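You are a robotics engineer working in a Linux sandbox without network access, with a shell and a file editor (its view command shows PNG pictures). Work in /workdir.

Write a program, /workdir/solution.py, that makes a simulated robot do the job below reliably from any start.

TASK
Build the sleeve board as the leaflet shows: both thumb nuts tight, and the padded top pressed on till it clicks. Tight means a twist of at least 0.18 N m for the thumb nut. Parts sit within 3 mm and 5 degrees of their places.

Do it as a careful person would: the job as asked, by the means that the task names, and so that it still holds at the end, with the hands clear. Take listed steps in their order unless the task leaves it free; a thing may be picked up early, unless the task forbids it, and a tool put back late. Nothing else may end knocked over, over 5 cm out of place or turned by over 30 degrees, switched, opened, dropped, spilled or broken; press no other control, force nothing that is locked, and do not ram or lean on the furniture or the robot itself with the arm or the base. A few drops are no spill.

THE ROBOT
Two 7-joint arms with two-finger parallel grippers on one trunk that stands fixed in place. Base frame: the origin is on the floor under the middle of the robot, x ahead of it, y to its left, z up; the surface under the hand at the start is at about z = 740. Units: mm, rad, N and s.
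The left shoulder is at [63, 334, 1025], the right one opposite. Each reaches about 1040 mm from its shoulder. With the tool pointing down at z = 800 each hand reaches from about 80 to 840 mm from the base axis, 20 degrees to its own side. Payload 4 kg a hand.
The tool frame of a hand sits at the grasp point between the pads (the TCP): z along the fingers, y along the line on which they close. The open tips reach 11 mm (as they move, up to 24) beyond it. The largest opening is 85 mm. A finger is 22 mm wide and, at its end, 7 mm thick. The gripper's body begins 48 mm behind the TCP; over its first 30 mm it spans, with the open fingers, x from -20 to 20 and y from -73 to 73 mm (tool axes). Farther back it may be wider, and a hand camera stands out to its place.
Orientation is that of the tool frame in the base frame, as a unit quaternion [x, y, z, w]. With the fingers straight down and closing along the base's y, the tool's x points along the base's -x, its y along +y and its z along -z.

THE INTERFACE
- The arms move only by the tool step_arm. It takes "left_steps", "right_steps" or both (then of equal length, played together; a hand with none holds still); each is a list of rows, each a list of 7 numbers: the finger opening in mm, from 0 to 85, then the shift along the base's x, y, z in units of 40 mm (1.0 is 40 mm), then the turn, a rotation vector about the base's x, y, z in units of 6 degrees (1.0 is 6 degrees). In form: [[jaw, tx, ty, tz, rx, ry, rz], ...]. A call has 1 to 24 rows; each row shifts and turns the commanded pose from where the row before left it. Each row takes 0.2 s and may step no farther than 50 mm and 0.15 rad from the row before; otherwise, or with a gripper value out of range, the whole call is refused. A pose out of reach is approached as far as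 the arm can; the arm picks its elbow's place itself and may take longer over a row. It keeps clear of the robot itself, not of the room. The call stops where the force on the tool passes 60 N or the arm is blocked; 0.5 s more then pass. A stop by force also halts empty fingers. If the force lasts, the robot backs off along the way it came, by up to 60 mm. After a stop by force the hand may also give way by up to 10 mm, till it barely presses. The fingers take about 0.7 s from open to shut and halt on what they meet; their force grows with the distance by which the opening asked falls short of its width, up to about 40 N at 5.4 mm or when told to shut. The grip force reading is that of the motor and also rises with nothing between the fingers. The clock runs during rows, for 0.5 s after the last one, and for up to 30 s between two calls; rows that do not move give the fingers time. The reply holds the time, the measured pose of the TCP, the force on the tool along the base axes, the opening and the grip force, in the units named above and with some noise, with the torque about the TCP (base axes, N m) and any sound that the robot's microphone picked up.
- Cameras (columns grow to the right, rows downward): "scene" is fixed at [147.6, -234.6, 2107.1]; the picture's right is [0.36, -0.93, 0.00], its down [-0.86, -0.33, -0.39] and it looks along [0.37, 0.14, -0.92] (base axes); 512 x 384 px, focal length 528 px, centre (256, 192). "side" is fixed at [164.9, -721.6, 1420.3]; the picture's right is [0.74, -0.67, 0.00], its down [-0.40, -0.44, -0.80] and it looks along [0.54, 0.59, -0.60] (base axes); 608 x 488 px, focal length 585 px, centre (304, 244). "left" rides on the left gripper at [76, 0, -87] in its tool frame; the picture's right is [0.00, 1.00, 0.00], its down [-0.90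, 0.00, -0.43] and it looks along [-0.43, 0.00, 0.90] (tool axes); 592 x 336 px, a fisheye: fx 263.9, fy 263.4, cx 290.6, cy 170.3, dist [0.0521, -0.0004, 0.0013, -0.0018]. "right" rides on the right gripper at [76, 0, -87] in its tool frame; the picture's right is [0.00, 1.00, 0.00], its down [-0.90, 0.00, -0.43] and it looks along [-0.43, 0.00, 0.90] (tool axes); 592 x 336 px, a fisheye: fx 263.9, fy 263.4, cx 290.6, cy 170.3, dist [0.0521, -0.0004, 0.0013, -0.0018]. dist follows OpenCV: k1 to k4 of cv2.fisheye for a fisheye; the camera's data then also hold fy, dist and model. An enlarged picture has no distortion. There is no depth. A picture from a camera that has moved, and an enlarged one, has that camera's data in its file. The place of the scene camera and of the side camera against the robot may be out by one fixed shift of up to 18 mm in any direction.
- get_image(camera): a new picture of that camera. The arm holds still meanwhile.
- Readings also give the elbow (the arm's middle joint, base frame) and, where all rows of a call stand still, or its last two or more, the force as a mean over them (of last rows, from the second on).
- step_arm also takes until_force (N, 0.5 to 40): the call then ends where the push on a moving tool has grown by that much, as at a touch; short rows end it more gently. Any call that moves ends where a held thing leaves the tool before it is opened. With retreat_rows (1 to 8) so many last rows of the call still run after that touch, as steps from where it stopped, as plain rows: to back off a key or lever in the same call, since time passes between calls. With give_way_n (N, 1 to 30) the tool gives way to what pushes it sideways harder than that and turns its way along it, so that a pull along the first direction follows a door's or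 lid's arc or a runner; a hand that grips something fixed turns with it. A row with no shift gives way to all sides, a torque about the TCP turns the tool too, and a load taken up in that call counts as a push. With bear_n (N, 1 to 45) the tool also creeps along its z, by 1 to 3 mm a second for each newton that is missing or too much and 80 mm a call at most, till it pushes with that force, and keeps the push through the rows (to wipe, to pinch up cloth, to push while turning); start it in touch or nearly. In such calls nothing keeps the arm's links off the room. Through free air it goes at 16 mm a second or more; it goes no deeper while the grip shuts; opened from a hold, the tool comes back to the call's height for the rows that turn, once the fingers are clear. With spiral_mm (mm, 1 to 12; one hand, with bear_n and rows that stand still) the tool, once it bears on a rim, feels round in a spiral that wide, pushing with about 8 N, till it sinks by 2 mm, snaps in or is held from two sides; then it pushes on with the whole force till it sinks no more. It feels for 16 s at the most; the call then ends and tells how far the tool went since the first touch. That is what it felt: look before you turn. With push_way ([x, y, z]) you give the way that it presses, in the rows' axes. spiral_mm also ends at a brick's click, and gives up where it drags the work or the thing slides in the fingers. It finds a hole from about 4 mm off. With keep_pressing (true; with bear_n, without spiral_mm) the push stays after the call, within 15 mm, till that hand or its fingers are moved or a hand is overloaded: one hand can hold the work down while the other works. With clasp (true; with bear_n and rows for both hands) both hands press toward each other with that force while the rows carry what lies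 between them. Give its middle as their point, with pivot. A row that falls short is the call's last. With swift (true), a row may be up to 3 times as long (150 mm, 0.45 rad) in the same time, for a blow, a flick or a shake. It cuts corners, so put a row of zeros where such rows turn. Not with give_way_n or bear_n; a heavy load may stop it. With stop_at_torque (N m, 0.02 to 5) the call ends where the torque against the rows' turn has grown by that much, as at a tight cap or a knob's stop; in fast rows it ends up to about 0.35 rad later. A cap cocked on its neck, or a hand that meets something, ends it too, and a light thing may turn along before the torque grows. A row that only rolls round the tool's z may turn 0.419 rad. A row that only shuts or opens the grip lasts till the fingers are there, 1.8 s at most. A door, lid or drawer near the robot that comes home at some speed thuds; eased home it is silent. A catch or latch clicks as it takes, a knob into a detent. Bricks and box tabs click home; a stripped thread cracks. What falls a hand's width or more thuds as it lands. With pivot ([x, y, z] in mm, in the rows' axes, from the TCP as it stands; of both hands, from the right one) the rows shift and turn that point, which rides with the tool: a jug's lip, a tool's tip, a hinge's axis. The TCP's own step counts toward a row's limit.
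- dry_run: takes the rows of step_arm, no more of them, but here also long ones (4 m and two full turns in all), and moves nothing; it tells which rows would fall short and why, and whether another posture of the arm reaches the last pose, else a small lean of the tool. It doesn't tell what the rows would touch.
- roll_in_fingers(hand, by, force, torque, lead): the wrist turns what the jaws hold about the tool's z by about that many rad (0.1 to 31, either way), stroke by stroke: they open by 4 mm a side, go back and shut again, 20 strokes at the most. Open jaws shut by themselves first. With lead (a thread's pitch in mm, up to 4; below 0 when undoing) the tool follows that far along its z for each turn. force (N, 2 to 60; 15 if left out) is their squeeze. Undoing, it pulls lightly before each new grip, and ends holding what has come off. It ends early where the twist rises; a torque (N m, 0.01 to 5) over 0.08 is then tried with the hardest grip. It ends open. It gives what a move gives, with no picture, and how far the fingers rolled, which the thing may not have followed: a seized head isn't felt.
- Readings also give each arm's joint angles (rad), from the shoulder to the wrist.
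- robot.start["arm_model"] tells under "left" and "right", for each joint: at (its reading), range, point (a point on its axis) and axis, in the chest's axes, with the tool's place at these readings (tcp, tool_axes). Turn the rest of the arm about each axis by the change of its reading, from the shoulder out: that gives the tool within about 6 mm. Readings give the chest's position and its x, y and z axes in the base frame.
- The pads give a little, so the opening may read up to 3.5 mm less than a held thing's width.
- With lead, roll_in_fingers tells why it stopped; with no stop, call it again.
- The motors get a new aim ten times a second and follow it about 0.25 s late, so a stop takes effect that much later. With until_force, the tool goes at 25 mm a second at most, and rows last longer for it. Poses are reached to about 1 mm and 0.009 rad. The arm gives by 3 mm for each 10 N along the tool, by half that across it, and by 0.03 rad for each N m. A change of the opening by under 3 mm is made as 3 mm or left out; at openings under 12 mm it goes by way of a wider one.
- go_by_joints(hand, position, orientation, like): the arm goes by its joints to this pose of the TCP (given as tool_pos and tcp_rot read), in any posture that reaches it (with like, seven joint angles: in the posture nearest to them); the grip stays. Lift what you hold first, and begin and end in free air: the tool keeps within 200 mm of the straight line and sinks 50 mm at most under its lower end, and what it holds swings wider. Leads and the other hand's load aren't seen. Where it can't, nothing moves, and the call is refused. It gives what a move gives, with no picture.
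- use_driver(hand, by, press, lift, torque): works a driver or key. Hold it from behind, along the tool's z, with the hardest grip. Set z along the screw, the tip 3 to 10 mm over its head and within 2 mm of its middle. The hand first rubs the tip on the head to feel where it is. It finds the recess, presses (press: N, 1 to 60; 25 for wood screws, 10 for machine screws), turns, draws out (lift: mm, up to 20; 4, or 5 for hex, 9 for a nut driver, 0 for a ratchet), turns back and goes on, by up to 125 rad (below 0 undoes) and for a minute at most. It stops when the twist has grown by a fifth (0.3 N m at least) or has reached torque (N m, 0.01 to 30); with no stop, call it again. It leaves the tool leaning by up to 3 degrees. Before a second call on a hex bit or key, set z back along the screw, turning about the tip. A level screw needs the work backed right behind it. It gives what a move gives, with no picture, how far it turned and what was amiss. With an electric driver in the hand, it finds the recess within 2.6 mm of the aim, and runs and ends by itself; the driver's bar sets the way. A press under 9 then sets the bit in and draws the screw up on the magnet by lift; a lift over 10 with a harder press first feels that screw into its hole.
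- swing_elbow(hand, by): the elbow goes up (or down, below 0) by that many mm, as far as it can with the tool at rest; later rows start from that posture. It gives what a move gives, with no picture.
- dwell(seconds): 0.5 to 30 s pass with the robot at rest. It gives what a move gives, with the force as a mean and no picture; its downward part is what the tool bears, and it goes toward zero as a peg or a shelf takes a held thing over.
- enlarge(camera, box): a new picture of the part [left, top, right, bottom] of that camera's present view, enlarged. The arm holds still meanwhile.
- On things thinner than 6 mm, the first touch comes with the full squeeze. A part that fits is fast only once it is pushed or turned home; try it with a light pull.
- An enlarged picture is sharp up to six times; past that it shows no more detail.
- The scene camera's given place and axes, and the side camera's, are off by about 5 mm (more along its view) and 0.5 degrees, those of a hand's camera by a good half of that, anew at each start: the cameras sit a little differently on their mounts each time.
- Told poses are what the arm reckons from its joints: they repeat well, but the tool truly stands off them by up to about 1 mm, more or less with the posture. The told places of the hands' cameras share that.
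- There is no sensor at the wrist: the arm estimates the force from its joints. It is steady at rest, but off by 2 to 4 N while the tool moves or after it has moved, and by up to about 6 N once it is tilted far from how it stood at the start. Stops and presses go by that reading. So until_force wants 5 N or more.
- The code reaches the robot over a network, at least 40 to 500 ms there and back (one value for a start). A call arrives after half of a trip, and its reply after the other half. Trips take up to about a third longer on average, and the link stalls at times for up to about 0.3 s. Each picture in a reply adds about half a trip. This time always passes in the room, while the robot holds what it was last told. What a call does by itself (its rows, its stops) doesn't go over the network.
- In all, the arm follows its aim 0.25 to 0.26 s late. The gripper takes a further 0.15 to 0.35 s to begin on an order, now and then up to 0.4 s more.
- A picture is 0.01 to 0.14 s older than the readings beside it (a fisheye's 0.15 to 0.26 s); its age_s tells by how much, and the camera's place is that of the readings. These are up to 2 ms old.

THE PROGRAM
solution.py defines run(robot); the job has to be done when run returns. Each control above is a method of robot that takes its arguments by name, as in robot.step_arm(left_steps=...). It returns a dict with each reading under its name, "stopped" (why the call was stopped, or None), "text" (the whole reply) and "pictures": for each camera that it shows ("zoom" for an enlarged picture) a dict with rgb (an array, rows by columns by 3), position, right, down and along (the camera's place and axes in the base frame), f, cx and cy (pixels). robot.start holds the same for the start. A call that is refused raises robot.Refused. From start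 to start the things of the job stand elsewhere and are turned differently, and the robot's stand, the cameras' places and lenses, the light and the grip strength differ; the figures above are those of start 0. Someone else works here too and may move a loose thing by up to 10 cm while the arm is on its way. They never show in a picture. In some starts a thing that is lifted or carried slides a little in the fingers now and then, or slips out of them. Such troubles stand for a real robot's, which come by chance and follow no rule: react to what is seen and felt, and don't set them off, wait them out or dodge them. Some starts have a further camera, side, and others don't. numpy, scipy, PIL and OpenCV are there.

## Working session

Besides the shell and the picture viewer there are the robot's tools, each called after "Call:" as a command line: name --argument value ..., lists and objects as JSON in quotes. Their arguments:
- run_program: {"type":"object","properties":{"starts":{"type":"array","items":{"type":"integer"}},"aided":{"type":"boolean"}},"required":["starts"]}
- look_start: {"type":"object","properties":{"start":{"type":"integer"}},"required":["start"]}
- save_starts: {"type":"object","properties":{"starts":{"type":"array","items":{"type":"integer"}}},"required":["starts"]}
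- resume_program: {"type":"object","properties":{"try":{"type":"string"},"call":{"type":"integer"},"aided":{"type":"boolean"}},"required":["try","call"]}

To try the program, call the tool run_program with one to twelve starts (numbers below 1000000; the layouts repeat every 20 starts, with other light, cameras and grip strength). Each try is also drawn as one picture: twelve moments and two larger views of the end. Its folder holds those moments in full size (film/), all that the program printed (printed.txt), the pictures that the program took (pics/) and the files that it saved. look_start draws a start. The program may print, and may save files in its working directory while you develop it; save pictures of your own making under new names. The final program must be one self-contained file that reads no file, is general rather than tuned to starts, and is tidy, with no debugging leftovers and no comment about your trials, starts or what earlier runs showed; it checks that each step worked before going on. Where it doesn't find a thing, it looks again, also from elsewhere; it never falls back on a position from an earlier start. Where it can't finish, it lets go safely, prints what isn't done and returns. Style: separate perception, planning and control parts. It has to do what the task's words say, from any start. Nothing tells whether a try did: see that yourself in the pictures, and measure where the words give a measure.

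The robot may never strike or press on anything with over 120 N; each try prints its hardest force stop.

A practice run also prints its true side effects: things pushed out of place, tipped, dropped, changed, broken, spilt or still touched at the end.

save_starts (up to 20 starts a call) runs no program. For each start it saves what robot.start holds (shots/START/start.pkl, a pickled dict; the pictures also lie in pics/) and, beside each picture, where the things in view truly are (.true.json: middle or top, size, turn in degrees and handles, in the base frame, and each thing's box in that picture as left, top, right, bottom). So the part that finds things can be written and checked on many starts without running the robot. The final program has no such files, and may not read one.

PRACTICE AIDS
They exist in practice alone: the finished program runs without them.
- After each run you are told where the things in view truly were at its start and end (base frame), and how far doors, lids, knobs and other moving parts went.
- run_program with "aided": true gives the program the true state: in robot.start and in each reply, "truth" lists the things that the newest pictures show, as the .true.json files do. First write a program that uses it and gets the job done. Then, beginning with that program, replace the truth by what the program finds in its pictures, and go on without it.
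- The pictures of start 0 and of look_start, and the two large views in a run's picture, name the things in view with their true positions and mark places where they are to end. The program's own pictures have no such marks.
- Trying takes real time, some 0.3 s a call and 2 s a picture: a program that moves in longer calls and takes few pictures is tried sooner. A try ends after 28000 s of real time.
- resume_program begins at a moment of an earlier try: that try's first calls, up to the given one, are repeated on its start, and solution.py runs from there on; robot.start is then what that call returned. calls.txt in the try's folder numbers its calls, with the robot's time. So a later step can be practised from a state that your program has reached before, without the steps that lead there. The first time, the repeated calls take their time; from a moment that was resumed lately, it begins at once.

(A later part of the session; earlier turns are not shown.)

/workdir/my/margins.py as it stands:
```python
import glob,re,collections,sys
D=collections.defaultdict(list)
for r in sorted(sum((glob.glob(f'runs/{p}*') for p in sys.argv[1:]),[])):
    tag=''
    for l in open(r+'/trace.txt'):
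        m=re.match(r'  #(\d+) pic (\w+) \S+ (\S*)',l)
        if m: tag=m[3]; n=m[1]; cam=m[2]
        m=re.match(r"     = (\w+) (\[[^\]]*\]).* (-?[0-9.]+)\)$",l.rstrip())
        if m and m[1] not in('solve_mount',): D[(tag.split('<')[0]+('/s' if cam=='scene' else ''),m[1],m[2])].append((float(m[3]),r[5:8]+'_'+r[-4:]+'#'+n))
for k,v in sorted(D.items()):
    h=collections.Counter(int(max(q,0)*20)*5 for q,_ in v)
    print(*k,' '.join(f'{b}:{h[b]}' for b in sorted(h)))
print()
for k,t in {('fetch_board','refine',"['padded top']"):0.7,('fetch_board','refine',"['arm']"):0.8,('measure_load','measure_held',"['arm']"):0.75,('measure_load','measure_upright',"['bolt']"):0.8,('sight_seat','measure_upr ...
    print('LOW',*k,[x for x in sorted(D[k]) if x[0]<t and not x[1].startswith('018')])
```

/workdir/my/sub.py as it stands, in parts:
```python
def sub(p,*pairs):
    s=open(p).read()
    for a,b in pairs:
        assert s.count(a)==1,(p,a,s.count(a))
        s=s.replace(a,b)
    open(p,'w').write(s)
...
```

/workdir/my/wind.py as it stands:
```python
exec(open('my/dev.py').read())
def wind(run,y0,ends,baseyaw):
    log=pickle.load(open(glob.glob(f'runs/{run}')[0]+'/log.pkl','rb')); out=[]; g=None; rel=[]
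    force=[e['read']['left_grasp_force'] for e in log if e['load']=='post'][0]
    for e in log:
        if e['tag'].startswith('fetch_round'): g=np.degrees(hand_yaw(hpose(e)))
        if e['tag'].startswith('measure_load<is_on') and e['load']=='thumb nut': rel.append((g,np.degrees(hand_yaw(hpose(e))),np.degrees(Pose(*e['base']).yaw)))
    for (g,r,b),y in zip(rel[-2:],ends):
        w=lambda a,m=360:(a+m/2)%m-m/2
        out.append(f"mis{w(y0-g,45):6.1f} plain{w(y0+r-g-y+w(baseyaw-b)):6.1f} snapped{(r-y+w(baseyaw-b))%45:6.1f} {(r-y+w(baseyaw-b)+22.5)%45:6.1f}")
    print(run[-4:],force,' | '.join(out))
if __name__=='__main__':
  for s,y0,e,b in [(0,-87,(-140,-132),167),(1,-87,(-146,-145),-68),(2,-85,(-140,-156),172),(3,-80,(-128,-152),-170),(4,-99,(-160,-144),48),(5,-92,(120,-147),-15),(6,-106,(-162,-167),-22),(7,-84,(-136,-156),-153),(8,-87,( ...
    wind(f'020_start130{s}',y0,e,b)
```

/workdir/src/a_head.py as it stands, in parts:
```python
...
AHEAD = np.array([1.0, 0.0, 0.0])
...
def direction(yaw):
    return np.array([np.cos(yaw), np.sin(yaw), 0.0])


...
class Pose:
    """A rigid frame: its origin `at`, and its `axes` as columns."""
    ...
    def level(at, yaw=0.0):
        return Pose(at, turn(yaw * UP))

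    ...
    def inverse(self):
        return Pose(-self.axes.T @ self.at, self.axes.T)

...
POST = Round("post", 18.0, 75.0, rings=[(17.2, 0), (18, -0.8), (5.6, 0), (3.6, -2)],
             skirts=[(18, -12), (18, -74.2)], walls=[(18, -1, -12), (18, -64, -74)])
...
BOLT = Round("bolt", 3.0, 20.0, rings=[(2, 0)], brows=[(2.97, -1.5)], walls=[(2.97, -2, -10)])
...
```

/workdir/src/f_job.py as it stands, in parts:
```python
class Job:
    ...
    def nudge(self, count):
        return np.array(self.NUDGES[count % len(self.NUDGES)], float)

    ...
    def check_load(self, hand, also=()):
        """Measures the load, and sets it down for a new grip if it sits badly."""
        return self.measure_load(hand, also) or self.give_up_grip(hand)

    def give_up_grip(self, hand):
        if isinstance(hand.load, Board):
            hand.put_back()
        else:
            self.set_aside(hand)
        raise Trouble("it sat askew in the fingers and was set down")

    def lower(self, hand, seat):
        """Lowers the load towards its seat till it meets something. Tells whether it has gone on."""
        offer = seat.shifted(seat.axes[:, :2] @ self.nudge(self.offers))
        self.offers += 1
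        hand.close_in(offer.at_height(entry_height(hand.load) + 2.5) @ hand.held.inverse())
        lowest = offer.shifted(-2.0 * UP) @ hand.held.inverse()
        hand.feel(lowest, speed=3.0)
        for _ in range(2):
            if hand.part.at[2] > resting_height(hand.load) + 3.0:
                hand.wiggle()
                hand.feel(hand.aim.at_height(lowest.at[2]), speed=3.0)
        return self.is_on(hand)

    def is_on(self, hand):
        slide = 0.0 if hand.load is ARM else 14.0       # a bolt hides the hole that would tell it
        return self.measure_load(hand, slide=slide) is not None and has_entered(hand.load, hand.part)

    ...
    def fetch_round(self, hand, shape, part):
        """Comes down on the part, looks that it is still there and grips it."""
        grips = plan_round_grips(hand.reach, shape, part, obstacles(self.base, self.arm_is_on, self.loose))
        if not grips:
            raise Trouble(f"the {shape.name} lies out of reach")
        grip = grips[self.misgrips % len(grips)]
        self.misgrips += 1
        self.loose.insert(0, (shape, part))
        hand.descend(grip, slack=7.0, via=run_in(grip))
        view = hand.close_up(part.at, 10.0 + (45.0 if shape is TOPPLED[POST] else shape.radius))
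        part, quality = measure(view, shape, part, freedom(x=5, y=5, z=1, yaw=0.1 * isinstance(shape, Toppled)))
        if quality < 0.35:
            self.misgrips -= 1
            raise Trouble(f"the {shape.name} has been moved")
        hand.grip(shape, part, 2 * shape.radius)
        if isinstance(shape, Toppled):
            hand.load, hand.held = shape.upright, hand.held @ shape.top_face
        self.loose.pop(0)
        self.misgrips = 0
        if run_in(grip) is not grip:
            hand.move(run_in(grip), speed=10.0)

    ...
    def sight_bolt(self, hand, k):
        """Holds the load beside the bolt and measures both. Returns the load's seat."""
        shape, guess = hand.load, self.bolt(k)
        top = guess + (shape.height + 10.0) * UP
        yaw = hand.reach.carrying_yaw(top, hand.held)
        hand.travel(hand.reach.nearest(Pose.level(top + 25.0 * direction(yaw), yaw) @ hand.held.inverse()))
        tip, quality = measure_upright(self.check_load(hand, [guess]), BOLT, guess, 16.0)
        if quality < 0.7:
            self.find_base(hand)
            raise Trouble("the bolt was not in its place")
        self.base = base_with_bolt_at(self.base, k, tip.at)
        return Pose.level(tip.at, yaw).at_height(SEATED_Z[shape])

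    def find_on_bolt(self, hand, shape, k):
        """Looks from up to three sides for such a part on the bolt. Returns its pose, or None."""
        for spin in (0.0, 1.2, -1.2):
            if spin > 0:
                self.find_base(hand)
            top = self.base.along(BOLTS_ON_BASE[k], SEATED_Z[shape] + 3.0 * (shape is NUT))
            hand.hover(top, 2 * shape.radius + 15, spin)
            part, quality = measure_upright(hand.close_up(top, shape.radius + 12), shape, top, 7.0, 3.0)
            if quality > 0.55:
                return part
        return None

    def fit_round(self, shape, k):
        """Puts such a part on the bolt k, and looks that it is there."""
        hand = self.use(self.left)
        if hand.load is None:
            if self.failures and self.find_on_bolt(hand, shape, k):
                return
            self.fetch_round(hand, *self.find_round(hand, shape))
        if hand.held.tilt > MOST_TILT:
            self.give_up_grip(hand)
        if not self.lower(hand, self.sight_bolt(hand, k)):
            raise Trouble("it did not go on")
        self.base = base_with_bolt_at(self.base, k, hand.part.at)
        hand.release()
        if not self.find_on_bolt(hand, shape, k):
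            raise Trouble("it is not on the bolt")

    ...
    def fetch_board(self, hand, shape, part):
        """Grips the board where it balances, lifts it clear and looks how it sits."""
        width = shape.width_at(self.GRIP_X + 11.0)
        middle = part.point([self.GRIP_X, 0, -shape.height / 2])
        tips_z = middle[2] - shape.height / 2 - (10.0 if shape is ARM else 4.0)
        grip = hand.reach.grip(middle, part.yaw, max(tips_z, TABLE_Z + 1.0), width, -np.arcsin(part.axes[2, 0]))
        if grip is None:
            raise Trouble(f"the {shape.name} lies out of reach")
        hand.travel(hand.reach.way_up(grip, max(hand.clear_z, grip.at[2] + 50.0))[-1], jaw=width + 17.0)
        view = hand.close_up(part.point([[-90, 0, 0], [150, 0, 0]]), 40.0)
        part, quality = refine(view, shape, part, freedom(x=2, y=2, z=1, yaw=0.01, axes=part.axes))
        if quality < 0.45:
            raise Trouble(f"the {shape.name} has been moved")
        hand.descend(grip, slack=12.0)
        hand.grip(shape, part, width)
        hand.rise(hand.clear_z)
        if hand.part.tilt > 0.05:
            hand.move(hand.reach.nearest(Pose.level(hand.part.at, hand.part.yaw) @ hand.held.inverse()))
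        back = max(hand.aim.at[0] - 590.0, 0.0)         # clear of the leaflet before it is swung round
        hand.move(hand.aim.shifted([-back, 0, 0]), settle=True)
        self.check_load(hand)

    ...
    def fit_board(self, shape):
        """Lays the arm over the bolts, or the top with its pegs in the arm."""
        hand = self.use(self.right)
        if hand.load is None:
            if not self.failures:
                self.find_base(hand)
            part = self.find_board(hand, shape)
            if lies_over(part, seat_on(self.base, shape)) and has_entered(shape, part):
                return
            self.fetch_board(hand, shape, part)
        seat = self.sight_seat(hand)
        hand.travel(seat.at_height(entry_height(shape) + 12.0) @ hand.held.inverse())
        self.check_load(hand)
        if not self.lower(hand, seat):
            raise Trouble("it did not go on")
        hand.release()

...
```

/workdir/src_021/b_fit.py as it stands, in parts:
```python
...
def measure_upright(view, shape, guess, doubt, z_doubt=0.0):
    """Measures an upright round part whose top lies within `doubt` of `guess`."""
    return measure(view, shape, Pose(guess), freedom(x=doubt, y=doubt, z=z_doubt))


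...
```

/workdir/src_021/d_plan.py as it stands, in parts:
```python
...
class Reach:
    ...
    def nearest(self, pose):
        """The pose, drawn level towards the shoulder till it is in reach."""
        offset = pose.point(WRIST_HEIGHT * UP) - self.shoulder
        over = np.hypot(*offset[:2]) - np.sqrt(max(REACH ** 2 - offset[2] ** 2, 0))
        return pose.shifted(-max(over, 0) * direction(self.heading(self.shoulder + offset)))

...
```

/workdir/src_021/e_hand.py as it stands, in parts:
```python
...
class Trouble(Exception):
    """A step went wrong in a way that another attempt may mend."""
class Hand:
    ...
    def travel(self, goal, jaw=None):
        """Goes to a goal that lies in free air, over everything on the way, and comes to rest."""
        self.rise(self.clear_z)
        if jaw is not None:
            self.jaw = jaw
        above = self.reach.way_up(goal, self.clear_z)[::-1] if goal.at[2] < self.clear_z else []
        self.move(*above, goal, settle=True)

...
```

```bash
cd /workdir && cat > /tmp/ed.py <<'EOF'
exec(open('my/sub.py').read())
sub('src/f_job.py',
("""        if quality < 0.45:
            raise Trouble(f"the {shape.name} has been moved")""", """        if quality < 0.35:
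            raise Trouble(f"the {shape.name} has been moved")"""),
("""            if quality > 0.55:
                return part
        return None""", """            if quality > (0.4 if shape is POST else 0.55):
                return part
        return None"""),
("""        hand.travel(hand.reach.nearest(Pose.level(top + 25.0 * direction(yaw), yaw) @ hand.held.inverse()))
        tip, quality = measure_upright(self.check_load(hand, [guess]), BOLT, guess, 16.0)
        if quality < 0.7:""", """        beside = Pose.level(top, yaw) @ Pose(25.0 * AHEAD + np.r_[self.nudge(self.failures) * [4.0, 10.0], 0.0])
        hand.travel(hand.reach.nearest(beside @ hand.held.inverse()))
        tip, quality = measure_upright(self.check_load(hand, [guess]), BOLT, guess, 16.0)
        if quality < 0.62:"""),
('''        """Lowers the load towards its seat till it meets something. Tells whether it has gone on."""''',
 '''        """Lowers the load towards its seat till it meets something, and looks that it has gone on."""'''),
("""        return self.is_on(hand)

""", """        if not self.is_on(hand):
            if self.offers % len(self.NUDGES) == 0:
                self.give_up_grip(hand)
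            raise Trouble("it did not go on")

"""),
("""        if not self.lower(hand, self.sight_bolt(hand, k)):
            raise Trouble("it did not go on")
""", """        self.lower(hand, self.sight_bolt(hand, k))
"""),
("""        if not self.lower(hand, seat):
            raise Trouble("it did not go on")
""", """        self.lower(hand, seat)
"""),
('"it sat askew in the fingers and was set down"', '"it sat badly in the fingers and was set down"'),
)
EOF
python3 /tmp/ed.py && diff -r src src_021; my/build.sh; awk 'length>120{print FILENAME": "FNR}' src/*; cat my/trace.py | head -80; cat my/ev.sh
```

```text
diff -r src/a_head.py src_021/a_head.py
252,261d251
< class Untinted(Shape):
<     """The edges of a board's face, whatever lies behind them. That may be wood like its own."""
< 
<     def __init__(self, board):
<         self.face = board.other_look
< 
<     def edges(self, eye):
<         return self.face.edges(eye)
< 
< 
280d269
< HELD_LOOK = {ARM: Untinted(ARM), TOP: Cloth(TOP)}
diff -r src/c_spot.py src_021/c_spot.py
80,89d79
< def centred_by_ends(view, top):
<     """A fit of the padded top may be off by whole stripes. Returns the pose that has its ends in their places."""
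<     def agreement(pose):
<         points, _, gaps, contrast = compare(view, TOP, pose, 4)
<         at_ends = np.abs(pose.local(points)[:, 0]) > TOP.length / 2 - 10.0
<         return np.sum(at_ends * (np.abs(gaps) < 3.0) * contrast / (contrast + 0.1))
< 
<     return max((top @ Pose(count * STRIPE_SPACING * AHEAD) for count in sorted(range(-5, 6), key=abs)), key=agreement)
< 
< 
233c223
<     lines = HELD_LOOK.get(shape, shape)
---
>     lines = Cloth(shape) if shape is TOP else shape
diff -r src/f_job.py src_021/f_job.py
198c198
<         raise Trouble("it sat badly in the fingers and was set down")
---
>         raise Trouble("it sat askew in the fingers and was set down")
201c201
<         """Lowers the load towards its seat till it meets something, and looks that it has gone on."""
---
>         """Lowers the load towards its seat till it meets something. Tells whether it has gone on."""
211,214c211
<         if not self.is_on(hand):
<             if self.offers % len(self.NUDGES) == 0:
<                 self.give_up_grip(hand)
<             raise Trouble("it did not go on")
---
>         return self.is_on(hand)
310,311c307
<         beside = Pose.level(top, yaw) @ Pose(25.0 * AHEAD + np.r_[self.nudge(self.failures) * [4.0, 10.0], 0.0])
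<         hand.travel(hand.reach.nearest(beside @ hand.held.inverse()))
---
>         hand.travel(hand.reach.nearest(Pose.level(top + 25.0 * direction(yaw), yaw) @ hand.held.inverse()))
313c309
<         if quality < 0.62:
---
>         if quality < 0.7:
327c323
<             if quality > (0.4 if shape is POST else 0.55):
---
>             if quality > 0.55:
340c336,337
<         self.lower(hand, self.sight_bolt(hand, k))
---
>         if not self.lower(hand, self.sight_bolt(hand, k)):
>             raise Trouble("it did not go on")
375,378c372,373
<                 if shape is TOP:
<                     pose = centred_by_ends(view, pose)
<                     if shows_pockets(view, pose):
<                         raise Trouble("it lies upside down")
---
>                 if shape is TOP and shows_pockets(view, pose):
>                     raise Trouble("it lies upside down")
393c388
<         if quality < 0.35:
---
>         if quality < 0.45:
436c431,432
<         self.lower(hand, seat)
---
>         if not self.lower(hand, seat):
>             raise Trouble("it did not go on")


# ---- dev tracing
import pickle as _pk, time as _time, sys as _sys
_ARM={'left': {'at': [-0.5702, 0.62832, -1.2802, 1.55718, 0.6072, 1.41319, 2.38656], 'range': [[-3.05433, 3.05433], [-2.19911, 2.19911], [-3.05433, 3.05433], [0.03491, 2.53073], [-3.05433, 3.05433], [-2.04204, 2.04204], [-3.05433, 3.05433]], 'point': [[60.0, 330.0, -128.4], [57.1, 334.5, 0.0], [157.7, 406.6, 170.2], [258.7, 469.2, 344.0], [405.3, 323.8, 314.8], [481.4, 252.0, 298.1], [481.2, 252.0, 130.6]], 'axis': [[0.0, 0.0, -1.0], [-0.5398, 0.8418, 0.0], [0.4947, 0.3172, 0.8091], [0.4978, 0.6596, -0.5631], [0.7189, -0.677, -0.1575], [0.6856, 0.728, 0.0005], [0.0, 0.0007, -1.0]], 'slides': [False, False, False, False, False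, False, False], 'tcp': [481.2, 252.1, -11.4], 'tool_axes': [[-1.0, 0.0005, 0.0], [0.0005, 1.0, 0.0007], [0.0, 0.0007, -1.0]]}, 'right': {'at': [0.03875, 0.58975, -0.64525, 1.30359, 0.34627, 1.36188, 2.46598], 'range': [[-3.05433, 3.05433], [-2.19911, 2.19911], [-3.05433, 3.05433], [0.03491, 2.53073], [-3.05433, 3.05433], [-2.04204, 2.04204], [-3.05433, 3.05433]], 'point': [[60.0, -330.0, -128.4], [60.2, -335.4, 0.0], [177.4, -337.2, 174.8], [290.9, -327.7, 351.8], [446.8, -195.6, 310.3], [527.6, -130.8, 288.2], [527.0, -130.5, 120.7]], 'axis': [[0.0, 0.0, 1.0], [-0.0388, 0.9992, 0.0], [-0.5557, -0.0216, -0.8311], [-0.5304, 0.779, 0.3344], [-0.7642, -0.6101, 0.2092], [-0.6235, 0.7818, 0.0027], [0.0031, -0.001, 1.0]], 'slides': [False, False, False, False, False, False, False], 'tcp': [526.6, -130.4, -21.3], 'tool_axes': [[-1.0, 0.0024, 0.0031], [0.0025, 1.0, 0.001], [-0.0031, 0.001, -1.0]]}}
_LOG=[]; _JOB=[None]
def _stack():
    f=_sys._getframe(2); o=[]
    while f:
        if type(f.f_locals.get('self')).__name__=='Job' and f.f_code.co_name not in('attempt','build','<genexpr>'): o.append(f.f_code.co_name)
        f=f.f_back
    return '<'.join(o[:2])
class _Traced:
    def __init__(s,r):
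        s._r=r; s.start=dict(r.start); s.Refused=r.Refused; s.n=0; s.last=r.start; s.tag=''; s.tt={}
        if 'left' not in s.start.get('pictures',{}):
            s.start=dict(r.dwell(seconds=0.5)); s.start['arm_model']=r.start.get('arm_model',_ARM); s.start['pictures']={c:r.get_image(camera=c)['pictures'][c] for c in('left','right')}
    def __getattr__(s,name):
        f=getattr(s._r,name)
        def g(**kw):
            t0=_time.time(); r=f(**kw); s.n+=1; dt=_time.time()-t0; s.tt[name]=s.tt.get(name,0)+dt; tag=_stack()
            if 'time' in r:
                s.last=r
                h=kw.get('hand') or ('left' if 'left_steps' in kw else 'right' if 'right_steps' in kw else getattr(s,'h','left')); s.h=h
                o=' '.join(f'{k[:5]}={v}' for k,v in kw.items() if not k.endswith('_steps') and k!='hand')
                extra={k:v for k,v in r.items() if k not in s.start and 'joints allow' not in k and k!='truth' and 'mean force' not in k and not k.startswith('stopped')}
                st=str(r['stopped'] or '').replace('the force on the tool changed by as much as was asked','TOUCH').split('; the commanded')[0]
                print(f"  #{s.n} {r['time']} ({dt:.0f}s) {tag} {name[:4]} {h[0]} {o} {r[h+'_tool_pos']} F{r[h+'_ft_force']} Tz{r[h+'_wrist_torque'][2]} w{r[h+'_width']} j{r[h+'_joint angles'][6]:.2f}",extra or '',st)
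            for c,p in r.get('pictures',{}).items():
                q=dict(p); q['rgb']=cv2.imencode('.png',p['rgb'])[1]; J=_JOB[0]; H=getattr(J,kw.get('camera',''),None) if kw.get('camera') in('left','right') else None
                pp=lambda x:None if x is None else (x.at.copy(),x.axes.copy())
                _LOG.append(dict(n=s.n,tag=tag,cam=kw.get('camera'),pic=q,read={k:v for k,v in s.last.items() if k not in('pictures','arm_model','truth')},
                    truth=r.get('truth'),mount=pp(H.mount) if H else None,held=pp(H.held) if H and H.load else None,load=H.load.name if H and H.load else None,tc=H.table_colour if H else None,base=pp(J.base)))
                print(f"  #{s.n} pic {kw.get('camera')} ({dt:.0f}s) {tag}")
            return r
        return g
def _fmt(x):
    if isinstance(x,Pose): return f'{x.at} r{np.round(np.degrees(Rotation.from_matrix(x.axes).as_rotvec()),2)}'
    if isinstance(x,(Round,Board,Toppled)): return x.name+'~'*isinstance(x,Toppled)
    if isinstance(x,(tuple,list)): return '('+' '.join(_fmt(y) for y in x)+')'
    if isinstance(x,float): return '%.2f'%x
    return str(x).replace('\n','') if isinstance(x,(np.ndarray,str,int,bool,np.bool_,type(None))) else ''
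_depth=[0]
def _watch(name):
    f=globals()[name]
    def g(*a,**k):
        _depth[0]+=1
        try: r=f(*a,**k)
        finally: _depth[0]-=1
        if _depth[0]==0: print('     =',name,[_fmt(x) for x in a if isinstance(x,(Round,Board,Toppled))],_fmt(r))
        return r
    globals()[name]=g
for _n in _WATCH if '_WATCH' in globals() else 'measure spot_toppled_parts plan_setting_aside refine measure_mounted_arm measure_upright measure_board measure_held identify spot_board spot_small_parts solve_mount plan_base_move free_room measure_loose_board has_entered'.split():
    if _n in globals(): _watch(_n)
_init=Job.__init__
def _i(s,r): _JOB[0]=s; _init(s,r)
Job.__init__=_i
_run=run
def run(robot):
    _so=_sys.stdout; _sys.stdout=open('trace.txt','w',buffering=1)
    try: _run2(robot)
    finally:
        _sys.stdout.close(); _sys.stdout=_so
        print(''.join(l[:160].rstrip()+'\n' for l in open('trace.txt') if not l.startswith('  ')),end='')
def _run2(robot):
    np.set_printoptions(precision=2,suppress=True,linewidth=2000)
    T=_Traced(robot); t0=_time.time()
    try: _run(T)
    finally:
        _pk.dump(_LOG,open('log.pkl','wb')); print('real',round(_time.time()-t0),{k:round(v) for k,v in T.tt.items()})
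#!/bin/sh
for r in runs/$1*; do echo "== $r"; awk '{ if (match($0,/^  #[0-9]+/)) {n=substr($0,4,RLENGTH-3); if (match($0,/heard.: .[a-z, ]+/)) print n": "substr($0,RSTART,RLENGTH)} else if ($0 !~ /^ / && $0 !~ /^real/) print n": "$0 }' $r/trace.txt | cut -c1-120; done
```

Call:
run_program --starts '[1400,1401,1402,1403,1404,1405,1406,1407,1408,1409]'

```text
start 1400: the program ran to its end; ended at 1009 s after 291 calls; force stops 0; side effects: none; picture: runs/022_start1400/film.png
truly, at the start (base frame, mm): sleeve board base middle [578.0, -11.0, 803.0], turned 166.0 degrees; sleeve board arm middle [701.0, -332.0, 767.0], turned 179.0 degrees; wooden post middle [697.0, 288.0, 783.0], turned -87.0 degrees; washer middle [580.0, 282.0, 755.0], turned -87.0 degrees; wooden post middle [701.0, 198.0, 783.0], turned -87.0 degrees; washer middle [584.0, 192.0, 755.0], turned -87.0 degrees; thumb nut middle [635.0, 285.0, 752.0], turned -87.0 degrees; thumb nut middle [639.0, 195.0, 752.0], turned -87.0 degrees; padded top middle [700.0, -426.0, 768.0], turned 179.0 degrees; sleeve board parts tray middle [637.0, 240.0, 747.0], turned -87.0 degrees; small orange t-shirt middle [619.0, 546.0, 775.0], its own corners (two of the hem, then the upper outer ends) [[536.0, 533.0, 747.0], [604.0, 549.0, 745.0], [661.0, 440.0, 745.0], [563.0, 621.0, 745.0]], the middle of its top edge [695.0, 517.0, 749.0], 20% lying open
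truly, at the end (base frame, mm): sleeve board base middle [579.0, -10.0, 803.0], turned 166.0 degrees; sleeve board arm middle [581.0, -12.0, 842.0], turned 166.0 degrees; wooden post middle [452.0, 21.0, 797.0], turned -122.0 degrees; washer middle [565.0, -7.0, 850.0], turned -108.0 degrees; wooden post middle [564.0, -7.0, 797.0], turned -109.0 degrees; washer middle [452.0, 21.0, 850.0], turned -114.0 degrees; thumb nut middle [452.0, 21.0, 858.0], turned -144.0 degrees; thumb nut middle [564.0, -7.0, 858.0], turned -124.0 degrees; padded top middle [581.0, -12.0, 857.0], turned 166.0 degrees; small orange t-shirt middle [619.0, 546.0, 775.0], its own corners (two of the hem, then the upper outer ends) [[536.0, 533.0, 747.0], [604.0, 549.0, 745.0], [661.0, 440.0, 745.0], [563.0, 621.0, 745.0]], the middle of its top edge [695.0, 517.0, 749.0], 20% lying open; ironing tub middle [703.0, 532.0, 780.0], turned -91.0 degrees
The sleeve board is built.
real 1630 {'step_arm': 575, 'get_image': 7, 'enlarge': 52, 'roll_in_fingers': 949}

start 1401: the program ran to its end; ended at 1108 s after 354 calls; force stops 0; side effects: none; picture: runs/022_start1401/film.png
truly, at the start (base frame, mm): sleeve board base middle [580.0, -24.0, 803.0], turned -63.0 degrees; sleeve board arm middle [753.0, -346.0, 767.0], turned 175.0 degrees; wooden post middle [772.0, 324.0, 783.0], turned -87.0 degrees; washer middle [655.0, 318.0, 755.0], turned -87.0 degrees; wooden post middle [776.0, 234.0, 783.0], turned -87.0 degrees; washer middle [659.0, 228.0, 755.0], turned -87.0 degrees; thumb nut middle [710.0, 321.0, 752.0], turned -87.0 degrees; thumb nut middle [714.0, 231.0, 752.0], turned -87.0 degrees; padded top middle [745.0, -439.0, 768.0], turned 175.0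 degrees; sleeve board parts tray middle [712.0, 276.0, 747.0], turned -87.0 degrees; small orange t-shirt middle [690.0, 544.0, 775.0], its own corners (two of the hem, then the upper outer ends) [[607.0, 531.0, 747.0], [675.0, 548.0, 745.0], [732.0, 438.0, 745.0], [634.0, 619.0, 745.0]], the middle of its top edge [766.0, 515.0, 749.0], 20% lying open
truly, at the end (base frame, mm): sleeve board base middle [524.0, -6.0, 803.0], turned -72.0 degrees; sleeve board arm middle [524.0, -4.0, 842.0], turned -72.0 degrees; wooden post middle [565.0, -129.0, 797.0], turned -124.0 degrees; washer middle [529.0, -21.0, 850.0], turned -113.0 degrees; wooden post middle [528.0, -20.0, 797.0], turned -113.0 degrees; washer middle [565.0, -129.0, 850.0], turned -117.0 degrees; thumb nut middle [565.0, -129.0, 858.0], turned -149.0 degrees; thumb nut middle [529.0, -20.0, 858.0], turned -128.0 degrees; padded top middle [524.0, -4.0, 857.0], turned -72.0 degrees; small orange t-shirt middle [690.0, 544.0, 775.0], its own corners (two of the hem, then the upper outer ends) [[607.0, 531.0, 747.0], [675.0, 548.0, 745.0], [732.0, 438.0, 745.0], [634.0, 619.0, 745.0]], the middle of its top edge [766.0, 515.0, 749.0], 20% lying open
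the nut on the outer bolt: the thumb nut slipped out of the fingers
the padded top: the padded top slipped out of the fingers
The sleeve board is built.
real 1693 {'step_arm': 648, 'get_image': 10, 'enlarge': 52, 'roll_in_fingers': 911}

start 1402: the program ran to its end; ended at 996 s after 301 calls; force stops 0; side effects: none; picture: runs/022_start1402/film.png
truly, at the start (base frame, mm): sleeve board base middle [579.0, 71.0, 803.0], turned 173.0 degrees; sleeve board arm middle [750.0, -165.0, 767.0], turned -179.0 degrees; wooden post middle [673.0, 488.0, 783.0], turned -85.0 degrees; washer middle [556.0, 479.0, 755.0], turned -85.0 degrees; wooden post middle [680.0, 398.0, 783.0], turned -85.0 degrees; washer middle [563.0, 389.0, 755.0], turned -85.0 degrees; thumb nut middle [611.0, 483.0, 752.0], turned -85.0 degrees; thumb nut middle [618.0, 393.0, 752.0], turned -85.0 degrees; padded top middle [752.0, -259.0, 768.0], turned -179.0 degrees; sleeve board parts tray middle [614.0, 438.0, 747.0], turned -85.0 degrees; small orange t-shirt middle [579.0, 727.0, 775.0], its own corners (two of the hem, then the upper outer ends) [[498.0, 703.0, 747.0], [564.0, 728.0, 745.0], [635.0, 628.0, 745.0], [514.0, 794.0, 745.0]], the middle of its top edge [658.0, 708.0, 749.0], 20% lying open; ironing tub middle [664.0, 724.0, 780.0], turned -84.0 degrees
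truly, at the end (base frame, mm): sleeve board base middle [579.0, 71.0, 803.0], turned 173.0 degrees; sleeve board arm middle [581.0, 71.0, 842.0], turned 173.0 degrees; wooden post middle [565.0, 73.0, 797.0], turned -132.0 degrees; washer middle [449.0, 88.0, 850.0], turned -136.0 degrees; wooden post middle [450.0, 88.0, 797.0], turned -124.0 degrees; washer middle [565.0, 73.0, 850.0], turned -121.0 degrees; thumb nut middle [450.0, 88.0, 858.0], turned -173.0 degrees; thumb nut middle [564.0, 73.0, 858.0], turned -148.0 degrees; padded top middle [581.0, 71.0, 857.0], turned 173.0 degrees; small orange t-shirt middle [579.0, 727.0, 775.0], its own corners (two of the hem, then the upper outer ends) [[498.0, 703.0, 747.0], [564.0, 728.0, 745.0], [635.0, 628.0, 745.0], [514.0, 794.0, 745.0]], the middle of its top edge [658.0, 708.0, 749.0], 20% lying open; sleeve board parts tray middle [614.0, 438.0, 747.0], turned -85.0 degrees; ironing tub middle [664.0, 724.0, 780.0], turned -84.0 degrees
The sleeve board is built.
real 1564 {'step_arm': 590, 'get_image': 6, 'enlarge': 47, 'roll_in_fingers': 877, 'go_by_joints': 2}

start 1403: the program ran to its end; ended at 1063 s after 288 calls; force stops 0; side effects: none; picture: runs/022_start1403/film.png
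truly, at the start (base frame, mm): sleeve board base middle [585.0, -83.0, 803.0], turned -169.0 degrees; sleeve board arm middle [749.0, -298.0, 767.0], turned 176.0 degrees; wooden post middle [744.0, 350.0, 783.0], turned -80.0 degrees; washer middle [629.0, 329.0, 755.0], turned -80.0 degrees; wooden post middle [760.0, 261.0, 783.0], turned -80.0 degrees; washer middle [645.0, 240.0, 755.0], turned -80.0 degrees; thumb nut middle [683.0, 339.0, 752.0], turned -80.0 degrees; thumb nut middle [699.0, 250.0, 752.0], turned -80.0 degrees; padded top middle [743.0, -392.0, 768.0], turned 176.0 degrees; sleeve board parts tray middle [691.0, 294.0, 747.0], turned -80.0 degrees; sleeve board tray middle [744.0, -345.0, 750.0], turned -94.0 degrees
truly, at the end (base frame, mm): sleeve board base middle [585.0, -83.0, 803.0], turned -169.0 degrees; sleeve board arm middle [587.0, -83.0, 842.0], turned -169.0 degrees; wooden post middle [457.0, -107.0, 797.0], turned -125.0 degrees; washer middle [570.0, -85.0, 850.0], turned -115.0 degrees; wooden post middle [571.0, -86.0, 797.0], turned -114.0 degrees; washer middle [458.0, -108.0, 850.0], turned -123.0 degrees; thumb nut middle [457.0, -107.0, 858.0], turned -150.0 degrees; thumb nut middle [570.0, -86.0, 858.0], turned -126.0 degrees; padded top middle [587.0, -83.0, 857.0], turned -169.0 degrees; small orange t-shirt middle [684.0, 592.0, 775.0], its own corners (two of the hem, then the upper outer ends) [[601.0, 578.0, 747.0], [670.0, 595.0, 745.0], [727.0, 486.0, 745.0], [628.0, 667.0, 745.0]], the middle of its top edge [760.0, 563.0, 749.0], 20% lying open
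The sleeve board is built.
real 1645 {'step_arm': 588, 'get_image': 7, 'enlarge': 59, 'roll_in_fingers': 948}

start 1404: the program ran to its end; ended at 1074 s after 333 calls; force stops 0; side effects: none; picture: runs/022_start1404/film.png
truly, at the start (base frame, mm): sleeve board base middle [591.0, -72.0, 803.0], turned 44.0 degrees; sleeve board arm middle [782.0, -327.0, 767.0], turned -176.0 degrees; wooden post middle [723.0, 298.0, 783.0], turned -99.0 degrees; washer middle [607.0, 317.0, 755.0], turned -99.0 degrees; wooden post middle [708.0, 210.0, 783.0], turned -99.0 degrees; washer middle [593.0, 229.0, 755.0], turned -99.0 degrees; thumb nut middle [662.0, 308.0, 752.0], turned -99.0 degrees; thumb nut middle [647.0, 220.0, 752.0], turned -99.0 degrees; padded top middle [789.0, -421.0, 768.0], turned -176.0 degrees; sleeve board parts tray middle [654.0, 264.0, 747.0], turned -99.0 degrees; sleeve board tray middle [783.0, -374.0, 750.0], turned -86.0 degrees; small orange t-shirt middle [634.0, 565.0, 775.0], its own corners (two of the hem, then the upper outer ends) [[552.0, 546.0, 747.0], [619.0, 568.0, 745.0], [684.0, 463.0, 745.0], [573.0, 636.0, 745.0]], the middle of its top edge [712.0, 542.0, 749.0], 20% lying open
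truly, at the end (base frame, mm): sleeve board base middle [579.0, -68.0, 803.0], turned 49.0 degrees; sleeve board arm middle [578.0, -70.0, 842.0], turned 49.0 degrees; wooden post middle [665.0, 29.0, 797.0], turned -123.0 degrees; washer middle [589.0, -57.0, 850.0], turned -141.0 degrees; wooden post middle [589.0, -57.0, 797.0], turned -124.0 degrees; washer middle [665.0, 29.0, 850.0], turned -114.0 degrees; thumb nut middle [665.0, 29.0, 858.0], turned -147.0 degrees; thumb nut middle [589.0, -57.0, 858.0], turned -146.0 degrees; padded top middle [578.0, -70.0, 857.0], turned 49.0 degrees; small orange t-shirt middle [634.0, 565.0, 775.0], its own corners (two of the hem, then the upper outer ends) [[552.0, 546.0, 747.0], [619.0, 568.0, 745.0], [684.0, 463.0, 745.0], [573.0, 636.0, 745.0]], the middle of its top edge [712.0, 542.0, 749.0], 20% lying open; ironing tub middle [719.0, 557.0, 780.0], turned -87.0 degrees
the nut on the middle bolt: the thumb nut has been moved
The sleeve board is built.
real 1631 {'step_arm': 614, 'get_image': 8, 'enlarge': 51, 'roll_in_fingers': 904}

start 1405: the program ran to its end; ended at 1058 s after 314 calls; force stops 0; side effects: none; picture: runs/022_start1405/film.png
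truly, at the start (base frame, mm): sleeve board base middle [573.0, 51.0, 803.0], turned -16.0 degrees; sleeve board arm middle [794.0, -268.0, 767.0], turned -175.0 degrees; wooden post middle [716.0, 352.0, 783.0], turned -92.0 degrees; washer middle [599.0, 356.0, 755.0], turned -92.0 degrees; wooden post middle [713.0, 262.0, 783.0], turned -92.0 degrees; washer middle [596.0, 266.0, 755.0], turned -92.0 degrees; thumb nut middle [654.0, 354.0, 752.0], turned -92.0 degrees; thumb nut middle [651.0, 264.0, 752.0], turned -92.0 degrees; padded top middle [802.0, -361.0, 768.0], turned -175.0 degrees; sleeve board parts tray middle [653.0, 309.0, 747.0], turned -92.0 degrees
truly, at the end (base frame, mm): sleeve board base middle [545.0, 69.0, 803.0], turned -15.0 degrees; sleeve board arm middle [543.0, 69.0, 842.0], turned -15.0 degrees; wooden post middle [671.0, 34.0, 797.0], turned -121.0 degrees; washer middle [560.0, 65.0, 850.0], turned -122.0 degrees; wooden post middle [560.0, 65.0, 797.0], turned -114.0 degrees; washer middle [670.0, 35.0, 850.0], turned -109.0 degrees; thumb nut middle [671.0, 35.0, 858.0], turned -150.0 degrees; thumb nut middle [560.0, 65.0, 858.0], turned -141.0 degrees; padded top middle [543.0, 69.0, 857.0], turned -15.0 degrees; small orange t-shirt middle [656.0, 622.0, 775.0], its own corners (two of the hem, then the upper outer ends) [[573.0, 607.0, 747.0], [641.0, 626.0, 745.0], [702.0, 519.0, 745.0], [598.0, 696.0, 745.0]], the middle of its top edge [733.0, 596.0, 749.0], 20% lying open
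The sleeve board is built.
real 1634 {'step_arm': 617, 'get_image': 8, 'enlarge': 54, 'roll_in_fingers': 906}

start 1406: the program ran to its end; ended at 1277 s after 353 calls; force stops 0; side effects: none; picture: runs/022_start1406/film.png
truly, at the start (base frame, mm): sleeve board base middle [553.0, -12.0, 803.0], turned -25.0 degrees; sleeve board arm middle [739.0, -295.0, 767.0], turned 175.0 degrees; wooden post middle [710.0, 358.0, 783.0], turned -106.0 degrees; washer middle [598.0, 391.0, 755.0], turned -106.0 degrees; wooden post middle [685.0, 271.0, 783.0], turned -106.0 degrees; washer middle [573.0, 304.0, 755.0], turned -106.0 degrees; thumb nut middle [651.0, 375.0, 752.0], turned -106.0 degrees; thumb nut middle [625.0, 289.0, 752.0], turned -106.0 degrees; padded top middle [731.0, -389.0, 768.0], turned 175.0 degrees; sleeve board parts tray middle [638.0, 332.0, 747.0], turned -106.0 degrees; small orange t-shirt middle [632.0, 610.0, 775.0], its own corners (two of the hem, then the upper outer ends) [[550.0, 595.0, 747.0], [618.0, 613.0, 745.0], [678.0, 506.0, 745.0], [575.0, 684.0, 745.0]], the middle of its top edge [709.0, 583.0, 749.0], 20% lying open; ironing tub middle [716.0, 598.0, 780.0], turned -90.0 degrees
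truly, at the end (base frame, mm): sleeve board base middle [516.0, 17.0, 803.0], turned -23.0 degrees; sleeve board arm middle [514.0, 17.0, 842.0], turned -22.0 degrees; wooden post middle [636.0, -34.0, 797.0], turned -138.0 degrees; washer middle [530.0, 11.0, 850.0], turned -143.0 degrees; wooden post middle [530.0, 11.0, 797.0], turned -137.0 degrees; washer middle [636.0, -34.0, 850.0], turned -138.0 degrees; thumb nut middle [636.0, -33.0, 858.0], turned -168.0 degrees; thumb nut middle [530.0, 11.0, 858.0], turned -160.0 degrees; padded top middle [514.0, 17.0, 857.0], turned -22.0 degrees; small orange t-shirt middle [632.0, 610.0, 775.0], its own corners (two of the hem, then the upper outer ends) [[550.0, 595.0, 747.0], [618.0, 613.0, 745.0], [678.0, 506.0, 745.0], [575.0, 684.0, 745.0]], the middle of its top edge [709.0, 583.0, 749.0], 20% lying open; ironing tub middle [716.0, 598.0, 780.0], turned -90.0 degrees; sleeve board parts tray middle [638.0, 332.0, 747.0], turned -106.0 degrees
the nut on the middle bolt: the thumb nut has been moved
the nut on the outer bolt: the thumb nut slipped out of the fingers
The sleeve board is built.
real 1831 {'step_arm': 782, 'get_image': 14, 'enlarge': 89, 'roll_in_fingers': 883}

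start 1407: the program ran to its end; ended at 1093 s after 298 calls; force stops 0; side effects: none; picture: runs/022_start1407/film.png
truly, at the start (base frame, mm): sleeve board base middle [568.0, 85.0, 803.0], turned -152.0 degrees; sleeve board arm middle [780.0, -190.0, 767.0], turned -165.0 degrees; wooden post middle [632.0, 445.0, 783.0], turned -84.0 degrees; washer middle [516.0, 432.0, 755.0], turned -84.0 degrees; wooden post middle [642.0, 355.0, 783.0], turned -84.0 degrees; washer middle [526.0, 343.0, 755.0], turned -84.0 degrees; thumb nut middle [571.0, 438.0, 752.0], turned -84.0 degrees; thumb nut middle [581.0, 349.0, 752.0], turned -84.0 degrees; padded top middle [803.0, -281.0, 768.0], turned -165.0 degrees; sleeve board parts tray middle [576.0, 393.0, 747.0], turned -84.0 degrees; sleeve board tray middle [789.0, -236.0, 750.0], turned -75.0 degrees
truly, at the end (base frame, mm): sleeve board base middle [567.0, 85.0, 803.0], turned -152.0 degrees; sleeve board arm middle [570.0, 85.0, 842.0], turned -152.0 degrees; wooden post middle [554.0, 78.0, 797.0], turned -123.0 degrees; washer middle [554.0, 77.0, 850.0], turned -126.0 degrees; wooden post middle [452.0, 24.0, 797.0], turned -124.0 degrees; washer middle [452.0, 24.0, 850.0], turned -121.0 degrees; thumb nut middle [452.0, 24.0, 858.0], turned -166.0 degrees; thumb nut middle [554.0, 78.0, 858.0], turned -142.0 degrees; padded top middle [570.0, 85.0, 857.0], turned -153.0 degrees; small orange t-shirt middle [547.0, 687.0, 775.0], its own corners (two of the hem, then the upper outer ends) [[466.0, 662.0, 747.0], [532.0, 688.0, 745.0], [604.0, 589.0, 745.0], [481.0, 753.0, 745.0]], the middle of its top edge [626.0, 669.0, 749.0], 20% lying open; sleeve board parts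 tray middle [576.0, 393.0, 747.0], turned -84.0 degrees; ironing tub middle [632.0, 685.0, 780.0], turned -83.0 degrees
The sleeve board is built.
real 1646 {'step_arm': 649, 'get_image': 8, 'enlarge': 63, 'roll_in_fingers': 885}

start 1408: the program ran to its end; ended at 1062 s after 307 calls; force stops 0; side effects: none; picture: runs/022_start1408/film.png
truly, at the start (base frame, mm): sleeve board base middle [644.0, -27.0, 803.0], turned 89.0 degrees; sleeve board arm middle [729.0, -306.0, 767.0], turned -178.0 degrees; wooden post middle [727.0, 363.0, 783.0], turned -87.0 degrees; washer middle [610.0, 358.0, 755.0], turned -87.0 degrees; wooden post middle [731.0, 273.0, 783.0], turned -87.0 degrees; washer middle [614.0, 268.0, 755.0], turned -87.0 degrees; thumb nut middle [665.0, 360.0, 752.0], turned -87.0 degrees; thumb nut middle [669.0, 270.0, 752.0], turned -87.0 degrees; padded top middle [732.0, -400.0, 768.0], turned -178.0 degrees; sleeve board parts tray middle [667.0, 315.0, 747.0], turned -87.0 degrees; sleeve board tray middle [728.0, -353.0, 750.0], turned -88.0 degrees; small orange t-shirt middle [649.0, 579.0, 775.0], its own corners (two of the hem, then the upper outer ends) [[566.0, 561.0, 747.0], [634.0, 581.0, 745.0], [697.0, 476.0, 745.0], [589.0, 651.0, 745.0]], the middle of its top edge [726.0, 554.0, 749.0], 20% lying open
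truly, at the end (base frame, mm): sleeve board base middle [645.0, -27.0, 803.0], turned 89.0 degrees; sleeve board arm middle [645.0, -29.0, 842.0], turned 89.0 degrees; wooden post middle [648.0, 103.0, 797.0], turned -112.0 degrees; washer middle [645.0, -13.0, 850.0], turned -121.0 degrees; wooden post middle [645.0, -12.0, 797.0], turned -113.0 degrees; washer middle [647.0, 102.0, 850.0], turned -98.0 degrees; thumb nut middle [647.0, 103.0, 858.0], turned -136.0 degrees; thumb nut middle [645.0, -12.0, 858.0], turned -134.0 degrees; padded top middle [645.0, -29.0, 857.0], turned 89.0 degrees; small orange t-shirt middle [649.0, 579.0, 775.0], its own corners (two of the hem, then the upper outer ends) [[566.0, 561.0, 747.0], [634.0, 581.0, 745.0], [697.0, 476.0, 745.0], [589.0, 651.0, 745.0]], the middle of its top edge [726.0, 554.0, 749.0], 20% lying open
tightening the nut on the middle bolt: the nut is not tight on its washer
The sleeve board is built.
real 1680 {'step_arm': 551, 'get_image': 6, 'enlarge': 45, 'roll_in_fingers': 1025}

start 1409: the program ran to its end; ended at 1031 s after 291 calls; force stops 0; side effects: none; picture: runs/022_start1409/film.png
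truly, at the start (base frame, mm): sleeve board base middle [534.0, 12.0, 803.0], turned 67.0 degrees; sleeve board arm middle [653.0, -305.0, 767.0], turned 172.0 degrees; wooden post middle [700.0, 366.0, 783.0], turned -94.0 degrees; washer middle [583.0, 375.0, 755.0], turned -94.0 degrees; wooden post middle [693.0, 276.0, 783.0], turned -94.0 degrees; washer middle [576.0, 285.0, 755.0], turned -94.0 degrees; thumb nut middle [638.0, 370.0, 752.0], turned -94.0 degrees; thumb nut middle [631.0, 281.0, 752.0], turned -94.0 degrees; padded top middle [640.0, -398.0, 768.0], turned 172.0 degrees; sleeve board parts tray middle [634.0, 325.0, 747.0], turned -94.0 degrees; sleeve board tray middle [644.0, -351.0, 750.0], turned -98.0 degrees
truly, at the end (base frame, mm): sleeve board base middle [534.0, 12.0, 803.0], turned 67.0 degrees; sleeve board arm middle [533.0, 10.0, 842.0], turned 67.0 degrees; wooden post middle [586.0, 132.0, 797.0], turned -119.0 degrees; washer middle [540.0, 26.0, 850.0], turned -138.0 degrees; wooden post middle [540.0, 26.0, 797.0], turned -122.0 degrees; washer middle [585.0, 133.0, 850.0], turned -109.0 degrees; thumb nut middle [540.0, 26.0, 858.0], turned -153.0 degrees; thumb nut middle [585.0, 132.0, 858.0], turned -134.0 degrees; padded top middle [533.0, 10.0, 857.0], turned 67.0 degrees; small orange t-shirt middle [640.0, 586.0, 775.0], its own corners (two of the hem, then the upper outer ends) [[556.0, 576.0, 747.0], [625.0, 590.0, 745.0], [680.0, 480.0, 745.0], [586.0, 663.0, 745.0]], the middle of its top edge [715.0, 556.0, 749.0], 20% lying open; sleeve board tray middle [644.0, -351.0, 750.0], turned -98.0 degrees; ironing tub middle [723.0, 570.0, 780.0], turned -93.0 degrees; sleeve board parts tray middle [634.0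, 325.0, 747.0], turned -94.0 degrees
The sleeve board is built.
real 1585 {'step_arm': 572, 'go_by_joints': 4, 'get_image': 7, 'enlarge': 56, 'roll_in_fingers': 899}
```

```bash
cd /workdir && cp -r src src_022 && my/ev.sh 022 && python3 my/wind.py 022 2>&1 | tail -24; python3 my/margins.py 022 | tail -30
```

```text
== runs/022_start1400
277: heard': 'snap
291: The sleeve board is built.
== runs/022_start1401
235: the nut on the outer bolt: the thumb nut slipped out of the fingers
306: the padded top: the padded top slipped out of the fingers
341: heard': 'snap
354: The sleeve board is built.
== runs/022_start1402
284: heard': 'snap
301: The sleeve board is built.
== runs/022_start1403
275: heard': 'snap
288: The sleeve board is built.
== runs/022_start1404
195: the nut on the middle bolt: the thumb nut has been moved
319: heard': 'snap
333: The sleeve board is built.
== runs/022_start1405
300: heard': 'snap
314: The sleeve board is built.
== runs/022_start1406
192: the nut on the middle bolt: the thumb nut has been moved
251: the nut on the outer bolt: the thumb nut slipped out of the fingers
340: heard': 'snap
353: The sleeve board is built.
== runs/022_start1407
284: heard': 'snap
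298: The sleeve board is built.
== runs/022_start1408
207: tightening the nut on the middle bolt: the nut is not tight on its washer
293: heard': 'snap
307: The sleeve board is built.
== runs/022_start1409
278: heard': 'snap
291: The sleeve board is built.
1300 35.5 mis   7.5 plain  24.6 snapped  17.2   39.7 | mis  16.1 plain  21.0 snapped   4.9   27.4
1301 31.5 mis   3.7 plain  22.5 snapped  18.8   41.3 | mis  11.4 plain  24.6 snapped  13.2   35.7
1302 27.7 mis  -1.3 plain  20.7 snapped  22.0   44.5 | mis -10.6 plain  22.7 snapped  33.3   10.8
1303 34.8 mis  16.8 plain  14.8 snapped  43.0   20.5 | mis   9.3 plain  22.9 snapped  13.6   36.1
1304 39.2 mis  -7.1 plain  26.3 snapped  33.4   10.9 | mis   1.8 plain  28.8 snapped  27.0    4.5
1305 38.2 mis   4.5 plain  37.4 snapped  32.9   10.4 | mis  -0.1 plain  31.7 snapped  31.7    9.2
1306 28.4 mis -12.1 plain  24.3 snapped  36.4   13.9 | mis -20.4 plain  23.3 snapped  43.6   21.1
1307 28.8 mis   3.8 plain  21.4 snapped  17.6   40.1 | mis  -5.7 plain  21.5 snapped  27.3    4.8
1308 35.5 mis   0.0 plain  24.1 snapped  24.1    1.6 | mis   8.8 plain  23.5 snapped  14.7   37.2
1309 35.8 mis  -8.4 plain  23.6 snapped  32.0    9.5 | mis   0.8 plain  26.4 snapped  25.6    3.1
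find_round identify ['washer'] 80:1 85:7 90:8 95:4
measure_load measure_held ['arm'] 75:2 80:1 85:2 90:5 95:8 100:12
measure_load measure_held ['padded top'] 95:12 100:18
measure_load measure_held ['post'] 75:11 80:9 85:4 90:15 95:1
measure_load measure_held ['thumb nut'] 80:1 85:26 90:12 95:1
measure_load measure_held ['washer'] 75:7 80:13 90:9 95:11
measure_load measure_upright ['bolt'] 80:3 85:12 90:5 95:14 100:26
picture_board measure ['pocket'] 55:3 60:3 65:2 70:2 75:1
picture_board measure_board ['base'] 85:1 90:2 95:11 100:10
picture_board measure_loose_board ['arm'] 75:2 80:1 85:3 90:3 95:1
picture_board measure_loose_board ['padded top'] 10:1 75:2 80:4 85:2 90:3
picture_board measure_mounted_arm [] 45:1 75:1 80:2 85:7 90:4
scene/s measure_board ['base'] 100:4
scene/s spot_board ['arm'] 75:2 80:7 85:1
scene/s spot_board ['base'] 65:2 70:2 75:4 80:7 85:11 90:16
scene/s spot_board ['padded top'] 85:5 90:6
sight_seat measure_upright ['bolt'] 80:1 90:8 95:10 100:1
sight_seat measure_upright ['peg hole'] 80:1 85:1 95:3 100:15
spot_boards spot_board ['arm'] 60:1 70:1 85:8
spot_boards spot_board ['base'] 45:1 50:4 55:2 60:3 65:1 70:3 75:3 80:3 85:5 90:12 95:2
spot_boards spot_board ['padded top'] 80:3 85:8
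survey measure_upright ['post'] 80:10 85:20 90:56 95:14
survey measure_upright ['thumb nut'] 0:2 30:1 40:1 50:1 55:1 60:2 65:1 70:4 75:8 80:15 85:29 90:39 95:6
survey measure_upright ['washer'] 70:11 75:51 80:21 85:12 90:4 100:1

LOW fetch_board refine ['padded top'] [(0.55, '022_1401#301'), (0.57, '022_1401#316'), (0.64, '022_1403#250'), (0.65, '022_1409#253'), (0.67, '022_1407#257'), (0.69, '022_1402#259')]
LOW fetch_board refine ['arm'] []
LOW measure_load measure_held ['arm'] []
LOW measure_load measure_upright ['bolt'] []
LOW sight_seat measure_upright ['peg hole'] [(0.81, '022_1401#327'), (0.88, '022_1401#325')]
```

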